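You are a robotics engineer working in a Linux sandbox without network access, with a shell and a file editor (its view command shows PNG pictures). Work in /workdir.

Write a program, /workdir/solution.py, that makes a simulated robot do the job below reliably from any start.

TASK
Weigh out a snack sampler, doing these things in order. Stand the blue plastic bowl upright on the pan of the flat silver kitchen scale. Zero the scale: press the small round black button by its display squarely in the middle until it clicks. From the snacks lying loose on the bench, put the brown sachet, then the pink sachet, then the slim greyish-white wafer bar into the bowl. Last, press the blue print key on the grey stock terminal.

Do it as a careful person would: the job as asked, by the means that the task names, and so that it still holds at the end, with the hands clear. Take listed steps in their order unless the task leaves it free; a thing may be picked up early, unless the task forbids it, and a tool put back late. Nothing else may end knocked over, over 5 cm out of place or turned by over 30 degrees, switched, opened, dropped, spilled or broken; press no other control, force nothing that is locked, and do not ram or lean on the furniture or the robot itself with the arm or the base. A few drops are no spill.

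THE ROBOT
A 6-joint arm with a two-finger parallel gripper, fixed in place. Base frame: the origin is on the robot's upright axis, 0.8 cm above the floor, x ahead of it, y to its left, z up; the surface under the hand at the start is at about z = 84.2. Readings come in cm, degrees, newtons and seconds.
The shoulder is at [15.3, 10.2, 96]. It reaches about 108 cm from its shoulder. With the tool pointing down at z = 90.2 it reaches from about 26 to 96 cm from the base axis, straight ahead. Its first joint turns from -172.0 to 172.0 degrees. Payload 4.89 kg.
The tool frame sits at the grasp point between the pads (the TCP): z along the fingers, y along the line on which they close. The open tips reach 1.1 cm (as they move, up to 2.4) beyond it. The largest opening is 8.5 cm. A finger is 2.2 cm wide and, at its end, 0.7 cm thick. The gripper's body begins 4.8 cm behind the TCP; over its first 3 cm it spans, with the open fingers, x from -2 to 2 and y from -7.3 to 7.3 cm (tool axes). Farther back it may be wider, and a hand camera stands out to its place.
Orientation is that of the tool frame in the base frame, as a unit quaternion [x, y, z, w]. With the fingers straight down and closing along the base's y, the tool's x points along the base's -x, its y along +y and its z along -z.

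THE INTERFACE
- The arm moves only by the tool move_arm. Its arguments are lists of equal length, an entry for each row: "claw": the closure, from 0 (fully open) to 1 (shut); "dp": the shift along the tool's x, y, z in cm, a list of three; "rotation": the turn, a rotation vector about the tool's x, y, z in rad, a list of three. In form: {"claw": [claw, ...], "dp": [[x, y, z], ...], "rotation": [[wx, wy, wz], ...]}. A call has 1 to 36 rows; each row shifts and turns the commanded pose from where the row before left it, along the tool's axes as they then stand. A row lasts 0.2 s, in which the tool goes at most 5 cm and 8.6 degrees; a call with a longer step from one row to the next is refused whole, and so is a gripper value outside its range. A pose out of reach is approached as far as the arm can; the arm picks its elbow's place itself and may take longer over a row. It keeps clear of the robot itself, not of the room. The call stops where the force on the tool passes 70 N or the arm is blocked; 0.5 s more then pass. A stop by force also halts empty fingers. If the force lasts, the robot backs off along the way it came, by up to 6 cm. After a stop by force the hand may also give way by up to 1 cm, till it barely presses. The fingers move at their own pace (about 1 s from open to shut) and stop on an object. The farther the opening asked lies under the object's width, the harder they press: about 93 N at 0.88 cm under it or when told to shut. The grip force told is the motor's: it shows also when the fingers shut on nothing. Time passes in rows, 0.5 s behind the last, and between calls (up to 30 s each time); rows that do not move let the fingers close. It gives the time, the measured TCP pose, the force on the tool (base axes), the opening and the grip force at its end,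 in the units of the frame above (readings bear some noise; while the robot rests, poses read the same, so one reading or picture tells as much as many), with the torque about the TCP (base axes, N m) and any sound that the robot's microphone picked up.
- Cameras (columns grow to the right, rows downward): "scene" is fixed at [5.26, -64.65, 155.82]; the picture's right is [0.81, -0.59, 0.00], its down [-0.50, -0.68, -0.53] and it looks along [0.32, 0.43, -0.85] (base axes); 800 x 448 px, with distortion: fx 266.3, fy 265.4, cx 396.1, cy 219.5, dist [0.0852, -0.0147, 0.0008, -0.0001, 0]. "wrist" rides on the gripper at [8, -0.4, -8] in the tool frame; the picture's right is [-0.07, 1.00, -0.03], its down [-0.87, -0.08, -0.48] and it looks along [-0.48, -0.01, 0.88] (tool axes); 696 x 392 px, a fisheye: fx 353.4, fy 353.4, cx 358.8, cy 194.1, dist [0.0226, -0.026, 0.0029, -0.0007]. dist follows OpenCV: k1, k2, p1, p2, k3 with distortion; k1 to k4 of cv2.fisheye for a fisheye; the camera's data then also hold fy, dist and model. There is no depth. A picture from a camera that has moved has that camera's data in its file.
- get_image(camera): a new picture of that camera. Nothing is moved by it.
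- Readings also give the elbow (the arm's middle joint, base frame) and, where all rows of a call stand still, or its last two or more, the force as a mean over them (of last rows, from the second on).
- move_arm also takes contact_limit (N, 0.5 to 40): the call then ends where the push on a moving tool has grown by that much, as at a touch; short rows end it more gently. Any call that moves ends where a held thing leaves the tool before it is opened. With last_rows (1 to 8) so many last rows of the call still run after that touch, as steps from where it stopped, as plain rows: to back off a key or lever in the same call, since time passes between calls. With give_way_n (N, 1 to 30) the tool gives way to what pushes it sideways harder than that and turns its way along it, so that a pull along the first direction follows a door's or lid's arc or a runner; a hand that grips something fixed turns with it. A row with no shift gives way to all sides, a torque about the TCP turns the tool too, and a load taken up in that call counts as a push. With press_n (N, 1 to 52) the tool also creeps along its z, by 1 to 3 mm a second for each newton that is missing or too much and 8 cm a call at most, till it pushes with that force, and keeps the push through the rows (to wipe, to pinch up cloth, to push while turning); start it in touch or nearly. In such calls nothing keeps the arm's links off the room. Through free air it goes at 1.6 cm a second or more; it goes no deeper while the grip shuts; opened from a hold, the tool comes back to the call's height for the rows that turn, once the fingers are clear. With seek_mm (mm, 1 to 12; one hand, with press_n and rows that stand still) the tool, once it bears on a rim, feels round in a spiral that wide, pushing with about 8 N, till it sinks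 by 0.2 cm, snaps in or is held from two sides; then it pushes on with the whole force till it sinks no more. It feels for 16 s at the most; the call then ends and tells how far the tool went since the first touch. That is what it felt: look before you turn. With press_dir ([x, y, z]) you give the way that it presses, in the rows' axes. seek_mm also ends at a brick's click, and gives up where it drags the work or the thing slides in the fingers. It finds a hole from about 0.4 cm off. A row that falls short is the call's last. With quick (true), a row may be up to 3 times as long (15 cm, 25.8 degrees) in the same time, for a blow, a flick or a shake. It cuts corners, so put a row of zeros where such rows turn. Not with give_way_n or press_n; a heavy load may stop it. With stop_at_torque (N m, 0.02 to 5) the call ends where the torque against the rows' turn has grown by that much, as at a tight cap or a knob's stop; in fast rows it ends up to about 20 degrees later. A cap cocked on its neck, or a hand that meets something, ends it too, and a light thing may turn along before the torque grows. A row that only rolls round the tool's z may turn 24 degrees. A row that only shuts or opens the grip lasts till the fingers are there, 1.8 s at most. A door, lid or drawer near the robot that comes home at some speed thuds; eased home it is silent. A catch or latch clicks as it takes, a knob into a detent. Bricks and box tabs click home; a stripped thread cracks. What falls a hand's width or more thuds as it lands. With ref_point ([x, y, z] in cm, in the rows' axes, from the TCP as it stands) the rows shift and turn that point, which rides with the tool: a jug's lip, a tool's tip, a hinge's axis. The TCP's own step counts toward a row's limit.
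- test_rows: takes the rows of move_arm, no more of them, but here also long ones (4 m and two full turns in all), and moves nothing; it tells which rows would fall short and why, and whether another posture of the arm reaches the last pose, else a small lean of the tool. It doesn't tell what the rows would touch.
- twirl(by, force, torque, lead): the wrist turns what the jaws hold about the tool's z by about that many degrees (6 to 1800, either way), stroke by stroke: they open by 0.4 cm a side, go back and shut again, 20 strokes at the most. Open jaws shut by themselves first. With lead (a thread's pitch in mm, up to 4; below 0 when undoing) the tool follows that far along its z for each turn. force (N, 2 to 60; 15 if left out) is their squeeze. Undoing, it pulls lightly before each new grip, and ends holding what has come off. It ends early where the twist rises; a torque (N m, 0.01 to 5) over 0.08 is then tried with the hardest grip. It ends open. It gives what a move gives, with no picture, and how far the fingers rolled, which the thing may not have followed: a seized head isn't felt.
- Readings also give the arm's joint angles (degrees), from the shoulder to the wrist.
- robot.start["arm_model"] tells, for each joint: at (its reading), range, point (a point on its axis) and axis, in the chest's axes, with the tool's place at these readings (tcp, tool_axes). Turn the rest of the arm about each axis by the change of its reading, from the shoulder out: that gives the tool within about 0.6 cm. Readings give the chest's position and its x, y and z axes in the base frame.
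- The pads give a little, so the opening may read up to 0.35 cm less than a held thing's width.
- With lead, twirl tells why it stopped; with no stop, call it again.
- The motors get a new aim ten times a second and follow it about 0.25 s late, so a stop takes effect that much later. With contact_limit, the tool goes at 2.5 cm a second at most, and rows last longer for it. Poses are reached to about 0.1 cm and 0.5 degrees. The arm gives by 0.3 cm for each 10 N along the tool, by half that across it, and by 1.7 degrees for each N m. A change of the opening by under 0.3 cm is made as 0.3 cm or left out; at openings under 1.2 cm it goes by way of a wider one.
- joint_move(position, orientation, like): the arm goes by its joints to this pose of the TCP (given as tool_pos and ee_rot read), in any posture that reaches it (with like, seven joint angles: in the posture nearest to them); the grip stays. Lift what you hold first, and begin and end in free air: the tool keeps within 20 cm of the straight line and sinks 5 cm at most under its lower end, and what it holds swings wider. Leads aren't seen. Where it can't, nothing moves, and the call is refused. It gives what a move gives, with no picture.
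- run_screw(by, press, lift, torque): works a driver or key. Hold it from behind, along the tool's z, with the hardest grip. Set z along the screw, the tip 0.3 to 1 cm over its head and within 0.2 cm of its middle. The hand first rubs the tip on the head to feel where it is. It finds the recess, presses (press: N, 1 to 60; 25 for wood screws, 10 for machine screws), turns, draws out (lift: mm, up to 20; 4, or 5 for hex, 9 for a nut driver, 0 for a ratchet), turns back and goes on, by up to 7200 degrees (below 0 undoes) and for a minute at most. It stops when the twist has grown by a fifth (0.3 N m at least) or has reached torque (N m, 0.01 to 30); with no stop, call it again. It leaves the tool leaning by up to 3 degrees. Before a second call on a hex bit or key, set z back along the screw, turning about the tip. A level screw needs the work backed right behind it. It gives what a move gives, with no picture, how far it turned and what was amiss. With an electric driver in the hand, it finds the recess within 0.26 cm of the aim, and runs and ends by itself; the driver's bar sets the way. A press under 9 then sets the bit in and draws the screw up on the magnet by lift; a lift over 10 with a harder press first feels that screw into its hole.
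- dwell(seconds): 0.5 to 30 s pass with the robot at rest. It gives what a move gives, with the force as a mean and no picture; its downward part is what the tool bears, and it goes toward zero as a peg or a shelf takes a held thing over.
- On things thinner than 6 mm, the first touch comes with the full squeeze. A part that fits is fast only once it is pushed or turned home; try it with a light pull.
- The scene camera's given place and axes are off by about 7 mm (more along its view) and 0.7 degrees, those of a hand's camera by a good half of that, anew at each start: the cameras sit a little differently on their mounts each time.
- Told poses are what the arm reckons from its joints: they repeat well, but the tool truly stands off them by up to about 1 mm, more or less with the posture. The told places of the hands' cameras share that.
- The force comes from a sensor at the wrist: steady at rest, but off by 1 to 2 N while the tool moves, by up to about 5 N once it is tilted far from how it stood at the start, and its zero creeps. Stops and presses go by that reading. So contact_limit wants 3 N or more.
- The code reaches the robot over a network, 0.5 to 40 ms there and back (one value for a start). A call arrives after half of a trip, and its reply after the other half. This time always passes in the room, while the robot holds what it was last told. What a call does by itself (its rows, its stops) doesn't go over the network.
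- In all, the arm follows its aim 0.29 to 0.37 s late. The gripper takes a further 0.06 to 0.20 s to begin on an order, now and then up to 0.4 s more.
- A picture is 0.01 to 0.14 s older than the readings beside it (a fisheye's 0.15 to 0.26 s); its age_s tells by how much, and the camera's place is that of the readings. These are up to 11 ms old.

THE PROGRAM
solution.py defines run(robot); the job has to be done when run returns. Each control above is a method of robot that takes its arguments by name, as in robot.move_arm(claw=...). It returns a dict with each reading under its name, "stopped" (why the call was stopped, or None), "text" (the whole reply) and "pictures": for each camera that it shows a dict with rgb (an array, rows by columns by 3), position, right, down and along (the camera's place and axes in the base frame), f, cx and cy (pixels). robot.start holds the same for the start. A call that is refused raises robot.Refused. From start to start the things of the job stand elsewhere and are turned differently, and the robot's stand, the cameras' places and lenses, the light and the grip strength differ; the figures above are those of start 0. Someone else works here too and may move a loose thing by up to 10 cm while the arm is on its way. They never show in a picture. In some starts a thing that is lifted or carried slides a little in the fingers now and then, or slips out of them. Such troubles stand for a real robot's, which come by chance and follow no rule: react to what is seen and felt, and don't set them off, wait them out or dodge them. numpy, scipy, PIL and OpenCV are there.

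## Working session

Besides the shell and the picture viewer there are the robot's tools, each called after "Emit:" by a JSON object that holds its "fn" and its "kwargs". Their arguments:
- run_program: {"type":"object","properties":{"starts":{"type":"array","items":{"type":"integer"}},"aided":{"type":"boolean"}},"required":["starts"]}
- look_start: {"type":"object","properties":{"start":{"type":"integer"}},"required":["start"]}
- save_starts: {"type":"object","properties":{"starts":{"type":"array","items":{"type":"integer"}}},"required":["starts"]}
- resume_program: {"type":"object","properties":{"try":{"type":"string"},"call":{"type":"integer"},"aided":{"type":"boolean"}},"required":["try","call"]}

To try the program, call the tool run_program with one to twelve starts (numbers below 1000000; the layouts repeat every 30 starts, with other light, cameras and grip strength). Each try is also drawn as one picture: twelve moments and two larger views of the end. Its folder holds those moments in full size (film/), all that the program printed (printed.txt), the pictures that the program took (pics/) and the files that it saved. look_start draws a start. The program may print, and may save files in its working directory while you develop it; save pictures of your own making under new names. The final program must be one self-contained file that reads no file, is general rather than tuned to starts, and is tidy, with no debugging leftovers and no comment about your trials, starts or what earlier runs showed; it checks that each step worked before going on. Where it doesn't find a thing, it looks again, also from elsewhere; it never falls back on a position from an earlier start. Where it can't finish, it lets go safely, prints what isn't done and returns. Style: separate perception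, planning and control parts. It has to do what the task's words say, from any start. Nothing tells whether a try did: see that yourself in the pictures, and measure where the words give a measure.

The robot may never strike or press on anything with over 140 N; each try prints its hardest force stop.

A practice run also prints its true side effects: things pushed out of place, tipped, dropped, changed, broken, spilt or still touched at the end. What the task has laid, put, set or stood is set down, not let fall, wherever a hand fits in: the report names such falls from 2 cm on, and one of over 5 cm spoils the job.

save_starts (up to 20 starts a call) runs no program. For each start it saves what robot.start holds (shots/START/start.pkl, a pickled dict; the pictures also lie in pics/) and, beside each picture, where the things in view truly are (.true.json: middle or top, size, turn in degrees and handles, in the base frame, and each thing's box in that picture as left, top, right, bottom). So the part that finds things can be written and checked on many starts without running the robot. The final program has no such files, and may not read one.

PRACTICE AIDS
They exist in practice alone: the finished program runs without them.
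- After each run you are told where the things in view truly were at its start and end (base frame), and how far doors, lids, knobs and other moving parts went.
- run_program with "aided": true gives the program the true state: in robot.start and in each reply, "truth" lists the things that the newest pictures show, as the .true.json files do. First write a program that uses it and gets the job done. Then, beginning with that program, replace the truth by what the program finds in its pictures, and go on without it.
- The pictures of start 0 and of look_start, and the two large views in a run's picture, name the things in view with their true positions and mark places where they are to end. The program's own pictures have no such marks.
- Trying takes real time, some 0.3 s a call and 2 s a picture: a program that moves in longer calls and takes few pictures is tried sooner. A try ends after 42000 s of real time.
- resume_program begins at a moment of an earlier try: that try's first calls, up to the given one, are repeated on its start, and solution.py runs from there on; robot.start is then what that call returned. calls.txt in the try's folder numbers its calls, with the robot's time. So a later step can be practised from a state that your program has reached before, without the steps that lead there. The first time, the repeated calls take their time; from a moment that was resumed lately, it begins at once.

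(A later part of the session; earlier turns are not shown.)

Emit:
{"fn": "run_program", "kwargs": {"starts": [161,155,164], "aided": true}}

```text
start 161: the program ran to its end; ended at 456 s after 350 calls; force stops 0; side effects: s sugar was dropped, not set down; sugar cracker sachet was let fall 10 cm into its place; picture: runs/032_start161/film.png
truly, at the start (base frame, cm): plastic bowl middle [47.0, -16.9, 88.1], turned -149.0 degrees; kitchen scale pan top [30.7, -43.7, 86.9], turned -139.0 degrees; kitchen scale tare button middle [19.7, -39.5, 87.0], slid to -0.0 (shut 0.0, open 0.2); cocoa biscuit sachet middle [9.1, -44.1, 85.9], turned -12.0 degrees; sugar cracker sachet middle [71.4, -12.9, 85.9], turned 130.0 degrees; coconut wafer bar middle [55.6, -6.8, 86.0], turned -124.0 degrees; print key middle [67.4, -54.9, 89.4], slid to -0.0 (shut 0.0, open 0.3); kitchen scale middle [29.5, -42.3, 86.0], turned -139.0 degrees; checked cloth middle [57.7, -44.3, 87.1], its own corners [[62.9, -53.5, 85.3], [51.4, -52.3, 85.4], [49.9, -34.1, 85.3], [68.9, -46.7, 89.5]], 36% lying open; scanner trigger middle [39.4, -67.4, 88.4], slid to -0.0 (shut 0.0, open 0.4); barcode scanner middle [38.4, -65.6, 88.4], turned -174.0 degrees; save key middle [71.1, -51.8, 89.4], slid to -0.0 (shut 0.0, open 0.3); plus key middle [71.8, -56.4, 89.4], slid to -0.0 (shut 0.0, open 0.3); clear key middle [74.7, -48.6, 89.4], slid to -0.0 (shut 0.0, open 0.3)
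truly, at the end (base frame, cm): plastic bowl middle [29.6, -44.6, 89.9], turned -124.0 degrees; kitchen scale pan top [30.7, -43.7, 86.9], turned -139.0 degrees; kitchen scale tare button middle [19.7, -39.4, 87.0], slid to -0.0 (shut 0.0, open 0.2); cocoa biscuit sachet middle [27.1, -45.7, 90.1]; sugar cracker sachet middle [38.8, -35.1, 86.4]; coconut wafer bar middle [29.7, -44.9, 90.2]; print key middle [67.4, -54.9, 89.4], slid to -0.0 (shut 0.0, open 0.3); plus key middle [71.8, -56.4, 89.4], slid to -0.0 (shut 0.0, open 0.3); save key middle [71.1, -51.8, 89.4], slid to -0.0 (shut 0.0, open 0.3); minus key middle [75.6, -53.2, 89.4], slid to -0.0 (shut 0.0, open 0.3); terminal mode slider middle [74.6, -60.7, 89.8], slid to 0.0 (shut 0.0, open 1.6); clear key middle [74.7, -48.6, 89.4], slid to -0.0 (shut 0.0, open 0.3); stock terminal middle [74.0, -59.8, 90.8], turned -139.0 degrees; terminal power switch middle [79.8, -56.3, 89.8], slid to 1.6 (shut 0.0, open 1.6); checked cloth middle [57.7, -44.3, 87.1], its own corners [[62.9, -53.5, 85.3], [51.4, -52.3, 85.4], [49.9, -34.1, 85.3], [68.9, -46.7, 89.5]], 36% lying open; printer lid middle [89.9, -53.3, 94.7], turned to -0.0 degrees (shut 0.0, open 105.0)
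truly, parts that move: kitchen scale tare button slides from 0 (shut) to 2 (open) mm: -0 at the start, -0 to 2 on the way, -0 at the end; print key slides from 0 (shut) to 3 (open) mm: -0 at the start, -0 to 3 on the way, -0 at the end; scanner trigger slides from 0 (shut) to 4 (open) mm: -0 at the start, -0 to -0 on the way, -0 at the end; save key slides from 0 (shut) to 3 (open) mm: -0 at the start, -0 to -0 on the way, -0 at the end; plus key slides from 0 (shut) to 3 (open) mm: -0 at the start, -0 to -0 on the way, -0 at the end; clear key slides from 0 (shut) to 3 (open) mm: -0 at the start, -0 to -0 on the way, -0 at the end; top bench drawer slides from 0 (shut) to 495 (open) mm: 0 at the start, 0 to 0 on the way, 0 at the end; ink pad lid turns from 0 (shut) to 170 (open) degrees: -0 at the start, -0 to -0 on the way, -0 at the end
[67s] DROP 0 at 4.0 before the goal
[133s] DROP 1 at 15.4 before the goal
[142s] Setback while trying to put the brown sachet into the bowl: it is no longer seen or felt between the fingers
[167s] Setback while trying to put the brown sachet into the bowl: a finger came down on something
[182s] Setback while trying to put the brown sachet into the bowl: a finger came down on something
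[217s] Setback while trying to put the brown sachet into the bowl: it is no longer seen or felt between the fingers
[260s] DROP 2 at 10.5 before the goal
[268s] Setback while trying to put the pink sachet into the bowl: it is no longer seen or felt between the fingers
[321s] Setback while trying to put the pink sachet into the bowl: it is no longer seen or felt between the fingers
[372s] DROP 3 at 22.4 before the goal
[380s] Setback while trying to put the wafer bar into the bowl: it is no longer seen or felt between the fingers
[456s] All steps are done.

start 155: the program ran to its end; ended at 514 s after 400 calls; force stops 0; side effects: none; picture: runs/032_start155/film.png
truly, at the start (base frame, cm): plastic bowl middle [42.9, -21.4, 87.6], turned -24.0 degrees; kitchen scale pan top [36.3, -42.1, 86.3], turned -132.0 degrees; kitchen scale tare button middle [24.9, -39.3, 86.4], slid to -0.0 (shut 0.0, open 0.2); cocoa biscuit sachet middle [16.0, -49.8, 85.3], turned 69.0 degrees; sugar cracker sachet middle [92.0, 5.4, 85.3], turned 31.0 degrees; coconut wafer bar middle [53.9, -4.0, 85.4], turned 31.0 degrees; print key middle [73.6, -48.5, 88.8], slid to -0.0 (shut 0.0, open 0.3); vanilla wafer box middle [79.4, -17.1, 86.1], turned -141.0 degrees
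truly, at the end (base frame, cm): plastic bowl middle [36.3, -42.3, 89.4], turned -16.0 degrees; kitchen scale tare button middle [24.9, -39.3, 86.4], slid to -0.0 (shut 0.0, open 0.2); cocoa biscuit sachet middle [33.6, -43.4, 89.5]; sugar cracker sachet middle [36.0, -42.2, 89.5]; coconut wafer bar middle [36.3, -42.5, 90.8]; print key middle [73.6, -48.5, 88.8], slid to -0.0 (shut 0.0, open 0.3); plus key middle [78.1, -49.4, 88.8], slid to -0.0 (shut 0.0, open 0.3); save key middle [76.8, -44.9, 88.8], slid to -0.0 (shut 0.0, open 0.3); minus key middle [81.5, -45.7, 88.8], slid to -0.0 (shut 0.0, open 0.3); terminal mode slider middle [81.5, -53.3, 89.2], slid to 0.0 (shut 0.0, open 1.6); clear key middle [80.0, -41.3, 88.8], slid to -0.0 (shut 0.0, open 0.3); stock terminal middle [80.8, -52.5, 90.2], turned -132.0 degrees; terminal power switch middle [86.1, -48.2, 89.2], slid to 1.6 (shut 0.0, open 1.6); checked cloth middle [62.6, -39.2, 86.5], its own corners [[69.0, -47.7, 84.8], [57.4, -48.0, 84.9], [53.5, -30.2, 84.8], [74.1, -40.2, 88.9]], 36% lying open; printer lid middle [95.7, -44.0, 94.1], turned to -0.0 degrees (shut 0.0, open 105.0); stock terminal plug middle [93.0, -65.5, 101.5], turned -132.0 degrees
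truly, parts that move: kitchen scale tare button slides from 0 (shut) to 2 (open) mm: -0 at the start, -0 to 2 on the way, -0 at the end; print key slides from 0 (shut) to 3 (open) mm: -0 at the start, -0 to 3 on the way, -0 at the end; scanner trigger slides from 0 (shut) to 4 (open) mm: -0 at the start, -0 to -0 on the way, -0 at the end; top bench drawer slides from 0 (shut) to 495 (open) mm: 0 at the start, 0 to 0 on the way, 0 at the end; save key slides from 0 (shut) to 3 (open) mm: -0 at the start, -0 to -0 on the way, -0 at the end; clear key slides from 0 (shut) to 3 (open) mm: -0 at the start, -0 to -0 on the way, -0 at the end; plus key slides from 0 (shut) to 3 (open) mm: -0 at the start, -0 to -0 on the way, -0 at the end; minus key slides from 0 (shut) to 3 (open) mm: -0 at the start, -0 to -0 on the way, -0 at the end
[64s] DROP 0 at 13.3 before the goal
[72s] Setback while trying to stand the bowl on the scale: the bowl didn't touch the pan
[172s] DROP 1 at 3.5 before the goal
[180s] Setback while trying to put the brown sachet into the bowl: it is no longer seen or felt between the fingers
[222s] DROP 2 at 49.2 before the goal
[232s] Setback while trying to put the pink sachet into the bowl: it is no longer seen or felt between the fingers
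[424s] DROP 3 at 33.3 before the goal
[433s] Setback while trying to put the wafer bar into the bowl: it is no longer seen or felt between the fingers
[514s] All steps are done.

start 164: the program ran to its end; ended at 357 s after 274 calls; force stops 0; side effects: none; picture: runs/032_start164/film.png
truly, at the start (base frame, cm): plastic bowl middle [43.6, -17.9, 87.5], turned -44.0 degrees; kitchen scale pan top [36.2, -40.2, 86.3], turned -135.0 degrees; kitchen scale tare button middle [25.0, -36.6, 86.4], slid to -0.0 (shut 0.0, open 0.2); cocoa biscuit sachet middle [13.5, -59.2, 85.3], turned 121.0 degrees; sugar cracker sachet middle [83.6, 6.7, 85.3], turned 177.0 degrees; coconut wafer bar middle [64.8, -8.3, 85.4], turned -3.0 degrees; print key middle [74.2, -47.1, 88.8], slid to -0.0 (shut 0.0, open 0.3); kitchen scale middle [34.9, -38.9, 85.4], turned -135.0 degrees
truly, at the end (base frame, cm): plastic bowl middle [35.9, -39.4, 89.3], turned -38.0 degrees; kitchen scale pan top [36.2, -40.2, 86.3], turned -135.0 degrees; kitchen scale tare button middle [25.0, -36.6, 86.4], slid to -0.0 (shut 0.0, open 0.2); cocoa biscuit sachet middle [35.7, -38.9, 88.4]; sugar cracker sachet middle [67.2, -9.3, 86.1]; coconut wafer bar middle [65.0, -8.2, 85.1]; print key middle [74.2, -47.1, 88.8], slid to -0.0 (shut 0.0, open 0.3); vanilla wafer box middle [81.1, -18.5, 86.1], turned -119.0 degrees; stock card middle [88.8, -8.2, 84.5], turned 141.0 degrees; checked cloth middle [63.5, -37.6, 86.5], its own corners [[69.7, -46.2, 84.7], [58.0, -46.2, 84.8], [54.6, -28.4, 84.7], [74.9, -38.8, 88.9]], 36% lying open; lid middle [98.9, -23.3, 105.5], turned 179.0 degrees; water bottle middle [98.9, -23.3, 95.1], turned 179.0 degrees; clear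 key middle [80.8, -40.1, 88.8], slid to -0.0 (shut 0.0, open 0.3); save key middle [77.5, -43.6, 88.8], slid to -0.0 (shut 0.0, open 0.3); minus key middle [82.2, -44.5, 88.8], slid to -0.0 (shut 0.0, open 0.3); plus key middle [78.7, -48.1, 88.8], slid to -0.0 (shut 0.0, open 0.3)
truly, parts that move: kitchen scale tare button slides from 0 (shut) to 2 (open) mm: -0 at the start, -0 to 2 on the way, -0 at the end; print key slides from 0 (shut) to 3 (open) mm: -0 at the start, -0 to -0 on the way, -0 at the end; scanner trigger slides from 0 (shut) to 4 (open) mm: -0 at the start, -0 to -0 on the way, -0 at the end; top bench drawer slides from 0 (shut) to 495 (open) mm: 0 at the start, 0 to 0 on the way, 0 at the end; save key slides from 0 (shut) to 3 (open) mm: -0 at the start, -0 to -0 on the way, -0 at the end; clear key slides from 0 (shut) to 3 (open) mm: -0 at the start, -0 to -0 on the way, -0 at the end; plus key slides from 0 (shut) to 3 (open) mm: -0 at the start, -0 to -0 on the way, -0 at the end; minus key slides from 0 (shut) to 3 (open) mm: -0 at the start, -0 to -0 on the way, -0 at the end
[63s] DROP 0 at 16.9 before the goal
[71s] Setback while trying to stand the bowl on the scale: the bowl didn't touch the pan
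[172s] DROP 1 at 21.9 before the goal
[182s] Setback while trying to put the brown sachet into the bowl: it is no longer seen or felt between the fingers
[277s] DROP 2 at 42.8 before the goal
[287s] Setback while trying to put the pink sachet into the bowl: it is no longer seen or felt between the fingers
[315s] Setback while trying to put the pink sachet into the bowl: the pink sachet isn't where it was seen
[328s] Setback while trying to put the pink sachet into the bowl: the pink sachet isn't where it was seen
[342s] Setback while trying to put the pink sachet into the bowl: the pink sachet isn't where it was seen
[355s] Setback while trying to put the pink sachet into the bowl: the pink sachet isn't where it was seen
[357s] Not done: put the pink sachet into the bowl; put the wafer bar into the bowl; press the print key
```

```bash
cd /workdir && ls && cat build.sh && wc -l src/*.py && cat src/e_checks.py
```

```text
build.sh
dev
pics
runs
shots
solution.py
src
start0
view
#!/bin/sh
# ./build.sh [extra files]: joins the parts into solution.py
cd /workdir && cat src/*.py "$@" > solution.py && python -c "import solution" && rm -rf __pycache__ && wc -l solution.py
   72 src/a_head.py
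  114 src/b_view.py
  218 src/c_match.py
  122 src/d_measure.py
  107 src/e_checks.py
  209 src/f_plan.py
  111 src/g_control.py
  432 src/h_job.py
 1385 total
@dataclass(frozen=True)
class Scale:
    """The scale's place: its button, and the compass angle from its display to its pan."""
    button: np.ndarray
    angle: float

    def spot(self, place):
        along, across = place - BUTTON_ON_SCALE
        return self.button + along * heading(self.angle) + across * heading(self.angle + 90)

    @property
    def pan(self):
        return self.spot(PAN_ON_SCALE) - UP * (TARE_BUTTON.height - SCALE.height)

    def display_chart(self, view, cell):
        return Chart(view, self.spot(DISPLAY_ON_SCALE), np.divide(DISPLAY.size, 2) + 0.7,
                     cell, self.angle + 90)


def find_scale(view, near, radius):
    """The scale, from its button near a point and the greenish display beside it, or None."""
    button = find_button(view, near, radius)
    if button is None:
        return None

    def contrast(angle):
        chart = Scale(button, angle).display_chart(view, 0.15)
        green = chart.tone[..., 2] - chart.tone[..., 1]
        inside = DISPLAY.cover(chart.along, chart.across, 0.1) > 0.5
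        sides = [green[~inside & (chart.across * side > 0)].mean() for side in (-1, 1)]
        return (green[inside].mean() - np.mean(sides) - 0.25 * np.ptp(sides)) * chart.seen.mean()

    scores = gaussian_filter1d([contrast(angle) for angle in range(360)], 2.0, mode="wrap")
    return Scale(button, wrap(float(np.argmax(scores)))) if scores.max() > 0.04 else None


def reading_width(view, scale):
    """How wide the text in the scale's display is, or None if it can't be made out."""
    chart = scale.display_chart(view, 0.06)
    inside = DISPLAY.cover(chart.along, chart.across, 0.06, -0.2) > 0.5
    brightness = cv2.GaussianBlur(chart.tone[..., 0], (0, 0), 1.0)
    ink = cv2.morphologyEx(brightness, cv2.MORPH_BLACKHAT, np.ones((15, 15))) * inside
    if ink.max() < 0.2 or not chart.seen[inside].all():
        return None
    return float(np.ptp(chart.along[0, (ink > 0.4 * ink.max()).sum(0) >= 3]))


def bare_wood(view, points):
    """Which of a two-dimensional array of points show bare bench, and which are in sight."""
    tones, seen = view.sample(points)
    return seen & (np.linalg.norm(tones[..., 1:], axis=-1) < 0.14) & (tones[..., 0] > -0.7), seen


def clutter(view, points):
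    """The share of the points at which something lies on the bench."""
    wood, seen = bare_wood(view, points)
    return float(np.mean(seen & ~wood))


def grip_window(view, design, shift=(0.0, 0.0, 0.0)):
    """A grid of points on the half of a gripped snack that the wrist camera sees."""
    length, width = design.body.size
    x, y = np.meshgrid(np.arange(1.5, length / 2 - 0.6, 0.12),
                       np.arange(-0.4 * width, 0.4 * width, 0.12))
    return view.tool.to_base(np.stack([x, y, np.full_like(x, 1.3)], -1) + shift)


def slide_in_grip(gripped, now, design):
    """How far a snack has slid along the tool's x since it was gripped, and the share
    of it that still looks the same there.

    A plain wrapper matches all along itself, so the match nearest to its end is taken."""
    def blurred(view, shift):
        tones, seen = view.sample(grip_window(view, design, shift))
        return cv2.GaussianBlur(tones * np.float32([0.25, 1, 1]), (0, 0), 1.5), shrunk(seen, 2)

    def likeness(shift):
        image, seen = blurred(now, shift)
        change = (image - model)[seen & model_seen]
        if len(change) < 0.5 * seen.size:
            return 0.0
        change -= np.clip(np.median(change, 0), -light, light)
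        return float(np.exp(-(change ** 2).sum(1) / 0.1 ** 2).mean())

    model, model_seen = blurred(gripped, np.zeros(3))
    light = np.float32([0.08, 0.02, 0.02])
    best = max(product(np.arange(-3.0, 3.1, 0.3), (-0.25, 0.0, 0.25), (0.0, 0.5, 1.0, 1.5)),
               key=lambda shift: likeness(shift) * np.exp(0.11 * shift[0]))
    return float(best[0]), likeness(best)


def bowl_contents(view, rim):
    """A chart of the bowl with what lies in it and over its rim."""
    return Chart(view, rim.centre, 0.85 * BOWL.body.size[0], 0.15)


def added_areas(before, after, radius):
    """The areas in cm2 that a thing new to the bowl covers within the rim and outside it."""
    change = cv2.GaussianBlur((after.tone - before.tone) * np.float32([0.5, 1, 1]), (0, 0), 2.0)
    changed = (np.linalg.norm(change, axis=-1) > 0.2) & before.seen & after.seen
    _, blobs = cv2.connectedComponents((~shrunk(~shrunk(changed, 3), 3)).astype(np.uint8))
    beyond = np.hypot(after.along, after.across) - radius
    inside = (blobs > 0) & (beyond < -0.7)
    outside = np.isin(blobs, blobs[inside]) & (beyond > 0.3)
    return inside.sum() * after.cell ** 2, outside.sum() * after.cell ** 2
```

```bash
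cd /workdir && cat src/h_job.py
```

```text
# ======================================================================================
# The job
# ======================================================================================

ATTEMPTS = 5
VIEWS_KEPT = 30
NEAREST, FARTHEST = 32.0, 103.0     # from the robot's axis, where things are looked for
TRAVEL_HEIGHT = 16.0        # of the TCP over the bench
CARRY_STEP = 3.0
RIM_OPENING = 3.6           # of the fingers, to pass over the bowl's wall
OFF_MIDDLE = 2.0            # how far the bowl may stand from the middle of the pan
ZERO_WIDTH = 3.4            # "0 g" is narrower than this, any other weight here wider


class Lookout:
    """Takes the wrist camera to where things may be, until it has seen them well."""

    def __init__(self, arm):
        self.arm, self.bench = arm, None
        self.wide_views = {}        # the latest views from afar, each with its scans by design

    @property
    def floor(self):
        return self.bench + TRAVEL_HEIGHT

    def remember(self, view):
        self.wide_views[view] = {}
        if len(self.wide_views) > VIEWS_KEPT:
            del self.wide_views[next(iter(self.wide_views))]
        return view

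    def measure_bench(self):
        """The bench's height, roughly, from views a little to the side of each other."""
        self.arm.grip(FULL_OPENING)
        self.remember(self.arm.look_from_room())
        start, first = self.arm.pose, self.remember(self.arm.look())
        heights = start.point[2] - np.arange(12.0, 65.0, 0.5)
        for side in (-90, 90, 0):
            self.arm.move(start.moved(10.0 * heading(bearing(start.point) + side)))
            height, agreement = surface_height(first, self.remember(self.arm.look()),
                                               start.point - 36.0 * UP, heights)
            if agreement > 0.2:
                self.bench = height
                return
        raise Setback("the bench wasn't seen")

    def overview(self, spot):
        self.arm.grip(FULL_OPENING)
        self.arm.travel(self.arm.first_reachable(overview_poses(spot), self.floor), self.floor)
        return self.remember(self.arm.look())

    def _hints(self, looks):
        """Where the wide views show something with one of these looks, likeliest first."""
        found = []
        for (view, scans), design in product(self.wide_views.items(), looks):
            if design not in scans:
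                centre, radius = (view.tool.point, 45.0) if view.tool else ((0.0, 0.0), FARTHEST)
                scans[design] = scan(view, design, self._resting(design, centre), radius)
            found += [sighting for sighting in scans[design] if sighting.score > FAINT
                      and NEAREST < level_distance(sighting.point) < FARTHEST]
        return [sighting.point for sighting in sorted(found, key=lambda s: -s.score)]

    def _resting(self, design, spot):
        return at_height(spot, self.bench + design.height)

    def _shows_bench(self, spot):
        """Whether the wide views agree that there is wood round the spot."""
        square = strip(spot - (12.0, 0.0, 0.0), spot + (12.0, 0.0, 0.0), 24.0)
        wood, seen = np.sum([bare_wood(view, square) for view in self.wide_views], 0)
        return np.mean(wood > 0.7 * seen) > 0.25

    def _search_rank(self, spot):
        """Spots that the wrist camera hasn't been over come first, and of these the near ones."""
        known = any(level_distance(spot, view.tool.point) < 18.0
                    for view in self.wide_views if view.tool)
        return known, level_distance(spot, self.arm.pose.point)

    def _leads(self, looks, near):
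        """Spots to look at: where the thing last was, where views hint at it, the whole bench."""
        grid = [np.array([x, y, self.bench]) for x, y in product(range(-90, 91, 20), repeat=2)
                if NEAREST < np.hypot(x, y) < FARTHEST]
        visited, asked_room = [], False

        def unvisited(spots, apart):
            return [s for s in spots if all(level_distance(s, v) > apart for v in visited)]

        while len(visited) < VIEWS_KEPT:
            spots = unvisited(near, 6.0) or unvisited(self._hints(looks[:2]), 6.0)
            if not spots and not asked_room:
                self.remember(self.arm.look_from_room())
                asked_room = True
                continue
            spots = spots or sorted(filter(self._shows_bench, unvisited(grid, 11.0)),
                                    key=self._search_rank)
            if not spots:
                return
            visited.append(spots[0])
            yield spots[0]

    def candidates(self, looks, near=()):
        """Good sightings, from above, of a thing that has one of these looks."""
        for spot in self._leads(looks, near):
            try:
                view = self.overview(self._resting(looks[0], spot))
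            except Setback:
                continue
            sighting = likeliest(scan(view, design, self._resting(design, spot), 14.0, cell=0.35)[0]
                                 for design in looks)
            if sighting.score > SURE:
                yield refine(sighting, cell=0.25, stretch=0.2)

    def find(self, looks, near=()):
        for sighting in self.candidates(looks, near):
            return sighting
        raise Setback(f"the {looks[0].name} wasn't found")

    def find_close(self, rough, pose):
        """The sighting checked and refined from a pose just over it."""
        self.arm.travel(pose, self.floor)
        view = self.arm.look()
        spots = [rough.view.slide_to(rough.point, rough.point[2] + rise)
                 for rise in ((0.0,) if rough.design.on_wood else (-1.2, 0.0, 1.2))]
        sighting = likeliest(scan(view, rough.design, spot, 4.0, cell=0.3)[0] for spot in spots)
        if sighting.score < LIKELY:
            raise Setback(f"the {rough.design.name} isn't where it was seen")
        if rough.design.on_wood:
            return refine(sighting)
        return triangulated(refine(sighting, stretch=0.2), rough)

    def scale_near(self, button, radius):
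        """The scale if its button is near this point, else None, and the view of it."""
        pose = self.arm.first_reachable([display_pose(button, bearing(button))], self.floor)
        self.arm.travel(pose, self.floor)
        view = self.arm.look()
        return find_scale(view, button, radius), view

    def find_scale(self):
        """The scale, known by its button; the button also serves to calibrate the camera."""
        for body in self.candidates([SCALE]):
            corners = [body.spot(*(sign * BUTTON_ON_SCALE)) for sign in (1, -1)]
            for corner in sorted(corners, key=level_distance):
                scale, view = self.scale_near(corner, 5.0)
                if scale:
                    button = self._calibrate_on(scale.button, view)
                    self.bench = button[2] - TARE_BUTTON.height
                    return Scale(button, (find_scale(view, button, 2.0) or scale).angle)
        raise Setback("the kitchen scale wasn't found")

    def _calibrate_on(self, button, first_view):
        sightings = [(first_view, button)]
        for pose in calibration_poses(button):
            self.arm.move(pose)
            view = self.arm.look()
            point = find_button(view, button, 5.0)
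            if point is not None:
                sightings.append((view, point))
        mount, button, miss = calibrate(sightings)
        if len(sightings) < 5 or miss > 5.0:
            raise Setback("the views of the scale's button don't agree")
        self.arm.mount.shift, self.arm.mount.turn = mount.shift, mount.turn
        return button

    def find_bowl(self, near=()):
        """The bowl's rim, measured in two views, and the view from straight above."""
        rough = self.find([BOWL], near)
        view, outward = rough.view, bearing(rough.point)
        self.arm.move(Pose(rough.point, attitude(outward, 25.0, outward + 90)).backed(18.0))
        start = Ring(rough.point, BOWL.body.size[0] / 2, UP)
        rim, share = fit_ring([view, self.arm.look()], start, (3.0, 1.5, 0.8, 0.6), blueness)
        if share < 0.5 or abs(rim.radius / start.radius - 1) > 0.15:
            raise Setback("the bowl's rim wasn't made out")
        return (replace(rim, normal=UP) if rim.tilt < 6.0 else rim), view


def rim_again(view, rim):
    """The rim of the standing bowl, measured anew in one view."""
    found, share = fit_ring([view], rim, (2.5, 1.0, 0.6), blueness)
    if share < 0.35 or abs(found.radius - rim.radius) > 1.0:
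        raise Setback("the bowl isn't where it stood")
    return replace(found, radius=rim.radius)


class Job:
    """The steps of the task. Each raises a Setback unless it has seen that it worked."""

    def __init__(self, robot):
        self.arm = Arm(robot)
        self.lookout = Lookout(self.arm)
        self.scale = self.rim = self.contents = None
        self.taken_from = None      # the pose and the opening at which a held thing was taken
        self.last_seen = {}         # by name, the places at which to look for a thing first
        self.searches = Counter()   # by name, how often a snack has been looked for
        self.grasps = Counter()     # by name, how often a snack has been gripped
        self.blocked = []           # the places at which the fingers didn't get down

    def steps(self):
        yield "find the scale", self.find_scale
        yield "stand the bowl on the scale", self.stand_bowl
        yield "zero the scale", self.zero_scale
        for snack in SNACKS:
            yield f"put the {snack.design.name} into the bowl", partial(self.put_in_bowl, snack)
        yield "press the print key", self.press_print

    def persist(self, name, step):
        """Try a step until it works or the attempts run out; tells which."""
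        for _ in range(ATTEMPTS):
            try:
                step()
                return True
            except (Setback, self.arm.robot.Refused) as setback:
                print(f"Setback while trying to {name}: {setback}")
                self.clear_hand()
        return False

    def clear_hand(self):
        """Set a held thing down where it came from, and lift the open hand clear."""
        if self.lookout.bench is None:
            return
        if self.taken_from:
            (pose, opening), self.taken_from = self.taken_from, None
            with suppress(Setback):
                self.arm.travel(pose.moved(3.5 * UP), self.lookout.floor, CARRY_STEP)
                self.arm.feel(pose, step=0.3)
            self.arm.grip(opening)
        with suppress(Setback):
            self.arm.move(raised(self.arm.pose, self.lookout.floor))
        self.arm.grip(FULL_OPENING)

    def carry(self, *waypoints, step=CARRY_STEP):
        """Move with a held thing; if the move is stopped, see whether it is still held."""
        try:
            self.arm.move(*waypoints, step=step)
        except Setback:
            if not self.arm.holds():
                self.taken_from = None
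            raise

    def find_scale(self):
        if self.lookout.bench is None:
            self.lookout.measure_bench()
        self.scale = self.lookout.find_scale()

    def look_at_scale(self):
        """A view of the display; notes it if the scale has been shifted."""
        scale, view = self.lookout.scale_near(self.scale.button, 13.0)
        if scale is None:
            raise Setback("the scale's button and display weren't seen")
        if (level_distance(scale.button, self.scale.button) > 0.3
                or abs(wrap(scale.angle - self.scale.angle)) > 4.0):
            self.scale = scale
        return view

    def bowl_stands(self):
        return self.rim.tilt == 0 and level_distance(self.rim.centre, self.scale.pan) < OFF_MIDDLE

    def stand_bowl(self):
        self.rim, view = self.lookout.find_bowl(self.last_seen.get(BOWL.name, ()))
        self.last_seen[BOWL.name] = [self.rim.centre]
        if not self.bowl_stands():
            self.move_bowl(view)
            self.last_seen[BOWL.name] = [self.scale.pan]
            self.rim, view = self.lookout.find_bowl([self.scale.pan])
        self.look_at_scale()
        if not self.bowl_stands():
            raise Setback("the bowl doesn't stand in the middle of the pan")

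    def move_bowl(self, view):
        arm, bench, pan = self.arm, self.lookout.bench, self.scale.pan
        yaw = bearing(self.rim.centre + pan)
        side = bowl_sides(view, self.rim, yaw, bench)[0]
        grasp = rim_grasp(self.rim, yaw, side)
        place = rim_grasp(Ring(pan + BOWL.height * UP, self.rim.radius, UP), yaw, side)
        arm.grip(RIM_OPENING)
        arm.travel(grasp.backed(4.0), self.lookout.floor)
        rim_now = rim_again(arm.look(), self.rim)
        if level_distance(rim_now.centre, self.rim.centre) > 1.1:
            raise Setback("the bowl has been moved")
        if arm.feel(grasp, step=0.5):
            raise Setback("a finger met the bowl's rim")
        arm.grip(0.2)
        if not arm.holds():
            arm.grip(RIM_OPENING)
            raise Setback("the fingers shut beside the bowl's wall")
        self.taken_from = grasp, RIM_OPENING
        lift = 3.5 if way_is_clear(view, self.rim, self.scale, bench) else 6.5
        floor = max(place.point[2], grasp.point[2]) + lift
        self.carry(*route(arm.pose, place.moved(3.5 * UP), floor))
        if not arm.feel(place.moved(-1.5 * UP)):
            raise Setback("the bowl didn't touch the pan")
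        arm.grip(RIM_OPENING)
        self.taken_from = None
        arm.move(arm.pose.backed(5.0), step=2.0)

    def press(self, pose):
        """Press a key with the shut fingers; tells whether it clicked."""
        self.arm.grip(0.0)
        self.arm.move(pose.backed(2.5))
        if self.arm.feel(pose.backed(0.6), step=0.4):
            raise Setback("the fingers met something over the key")
        clicked = self.arm.push_till_click()
        self.arm.move(pose.backed(3.0))
        return clicked

    def zero_scale(self):
        yaw = bearing(self.scale.pan - self.scale.button)
        above = pressing_poses(self.scale.button, yaw)[0].backed(7.5)
        self.arm.travel(above, self.lookout.floor)
        button = find_button(self.arm.look(), self.scale.button, 1.5)
        if button is None:
            self.stand_bowl()
            raise Setback("the button isn't where it was seen")
        clicked = self.press(pressing_poses(button, yaw)[0])
        self.clear_hand()
        width = reading_width(self.look_at_scale(), self.scale)
        if not (clicked if width is None else width < ZERO_WIDTH):
            raise Setback("the scale doesn't show zero")

    def look_into_bowl(self):
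        """A chart of the bowl's contents; a bowl that has been shifted is first stood anew."""
        above = Pose(self.rim.centre, attitude(bearing(self.rim.centre))).backed(12.0)
        self.arm.travel(above, self.lookout.floor)
        self.arm.grip(FULL_OPENING)
        view = self.arm.look()
        with suppress(Setback):
            self.rim = rim_again(view, self.rim)
            if self.bowl_stands():
                return bowl_contents(view, self.rim)
        self.stand_bowl()
        raise Setback("the bowl had been shifted")

    def lies_in_bowl(self, snack):
        """Whether the bowl has gained something of the snack's size, within its rim.

        A snack that can't be laid any better may jut out with its smaller part."""
        contents = self.look_into_bowl()
        inside, outside = np.divide(added_areas(self.contents, contents, self.rim.radius),
                                    np.prod(snack.design.body.size))
        overhang = 0.15 if self.searches[snack.name] < 3 else inside
        gained = inside > 0.22 and outside < overhang
        if gained:
            self.contents = contents
        return gained

    def put_in_bowl(self, snack):
        if self.contents is None:
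            self.contents = self.look_into_bowl()
        if self.grasps[snack.name] and self.lies_in_bowl(snack):
            return
        self.lay_in_bowl(snack, *self.take(snack))
        if not self.lies_in_bowl(snack):
            raise Setback("it doesn't lie within the bowl")

    def take(self, snack):
        """Grip the snack; gives the view of it in the fingers, and its place along the tool's x."""
        arm, lookout = self.arm, self.lookout

        def best_grasp(sighting):
            self.last_seen[snack.name] = [sighting.point]
            return arm.first_reachable(snack_grasps(snack, sighting, self.rim, self.blocked),
                                       lookout.floor)

        looks = snack.looks(self.grasps[snack.name] > 0)
        if not self.searches[snack.name]:
            looks = looks[:1]
        self.searches[snack.name] += 1
        rough = lookout.find(looks, self.last_seen.get(snack.name, ()))
        sighting = lookout.find_close(rough, raised(best_grasp(rough), rough.point[2] + 5.0))
        grasp = best_grasp(sighting)
        arm.grip(snack.wide_opening)
        arm.travel(grasp.moved(3.5 * UP), arm.pose.point[2])
        arm.feel(grasp.moved(-1.4 * UP))
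        if arm.pose.point[2] > grasp.point[2] + 0.7:
            self.blocked.append(grasp.point)
            raise Setback("a finger came down on something")
        arm.pinch(snack.holding_opening(self.grasps[snack.name]))
        gripped = arm.look()
        if clutter(gripped, grip_window(gripped, snack.design)) < 0.4 and not arm.holds():
            arm.grip(snack.wide_opening)
            raise Setback("it didn't lie between the fingers")
        self.grasps[snack.name] += 1
        self.taken_from = arm.pose, snack.wide_opening
        return gripped, arm.pose.to_tool(sighting.point)[0]

    def check_grip(self, snack, gripped):
        """A view of the held snack, and how far it has slid.

        A snack that seems to be gone may yet be held, so the fingers still open low."""
        view = self.arm.look()
        slide, likeness = slide_in_grip(gripped, view, snack.design)
        if likeness > snack.held_likeness:
            return view, slide if abs(slide) > 0.7 else 0.0
        if self.arm.holds():
            return view, 0.0
        pose, opening = self.taken_from
        self.taken_from = pose.moved(1.5 * UP), opening
        raise Setback("it is no longer seen or felt between the fingers")

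    def lay_in_bowl(self, snack, gripped, offset):
        arm, origin = self.arm, self.arm.pose.point
        height = max(self.rim.centre[2] + 6.0, origin[2] + 4.0)
        self.carry(raised(arm.pose, origin[2] + 3.0), step=1.0)
        self.carry(raised(arm.pose, height))
        self.check_grip(snack, gripped)
        self.last_seen[snack.name] = list(np.linspace(self.rim.centre, origin, 5))
        self.carry(raised(laying_pose(snack, arm.opening, offset, self.scale, self.rim), height))
        view, slide = self.check_grip(snack, gripped)
        self.rim = rim_again(view, self.rim)
        rest = laying_pose(snack, arm.opening, offset + slide, self.scale, self.rim)
        self.carry(raised(rest, self.rim.centre[2] + 4.0))
        arm.feel(rest, step=0.4)
        arm.grip(snack.width + 0.3)
        self.taken_from = None
        arm.move(raised(arm.pose, height), step=1.0)

    def press_print(self):
        def best_pose(key):
            return self.arm.first_reachable(pressing_poses(key.point, key.angle - 90),
                                            key.point[2] + 9.0)

        rough = self.lookout.find([PRINT_KEY])
        key = self.lookout.find_close(rough, raised(best_pose(rough), rough.point[2] + 9.0))
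        if not self.press(best_pose(key)):
            raise Setback("the key didn't click")


def run(robot):
    job = Job(robot)
    left = list(job.steps())
    while left and job.persist(*left[0]):
        left.pop(0)
    job.clear_hand()
    print("Not done: " + "; ".join(name for name, _ in left) if left else "All steps are done.")
```

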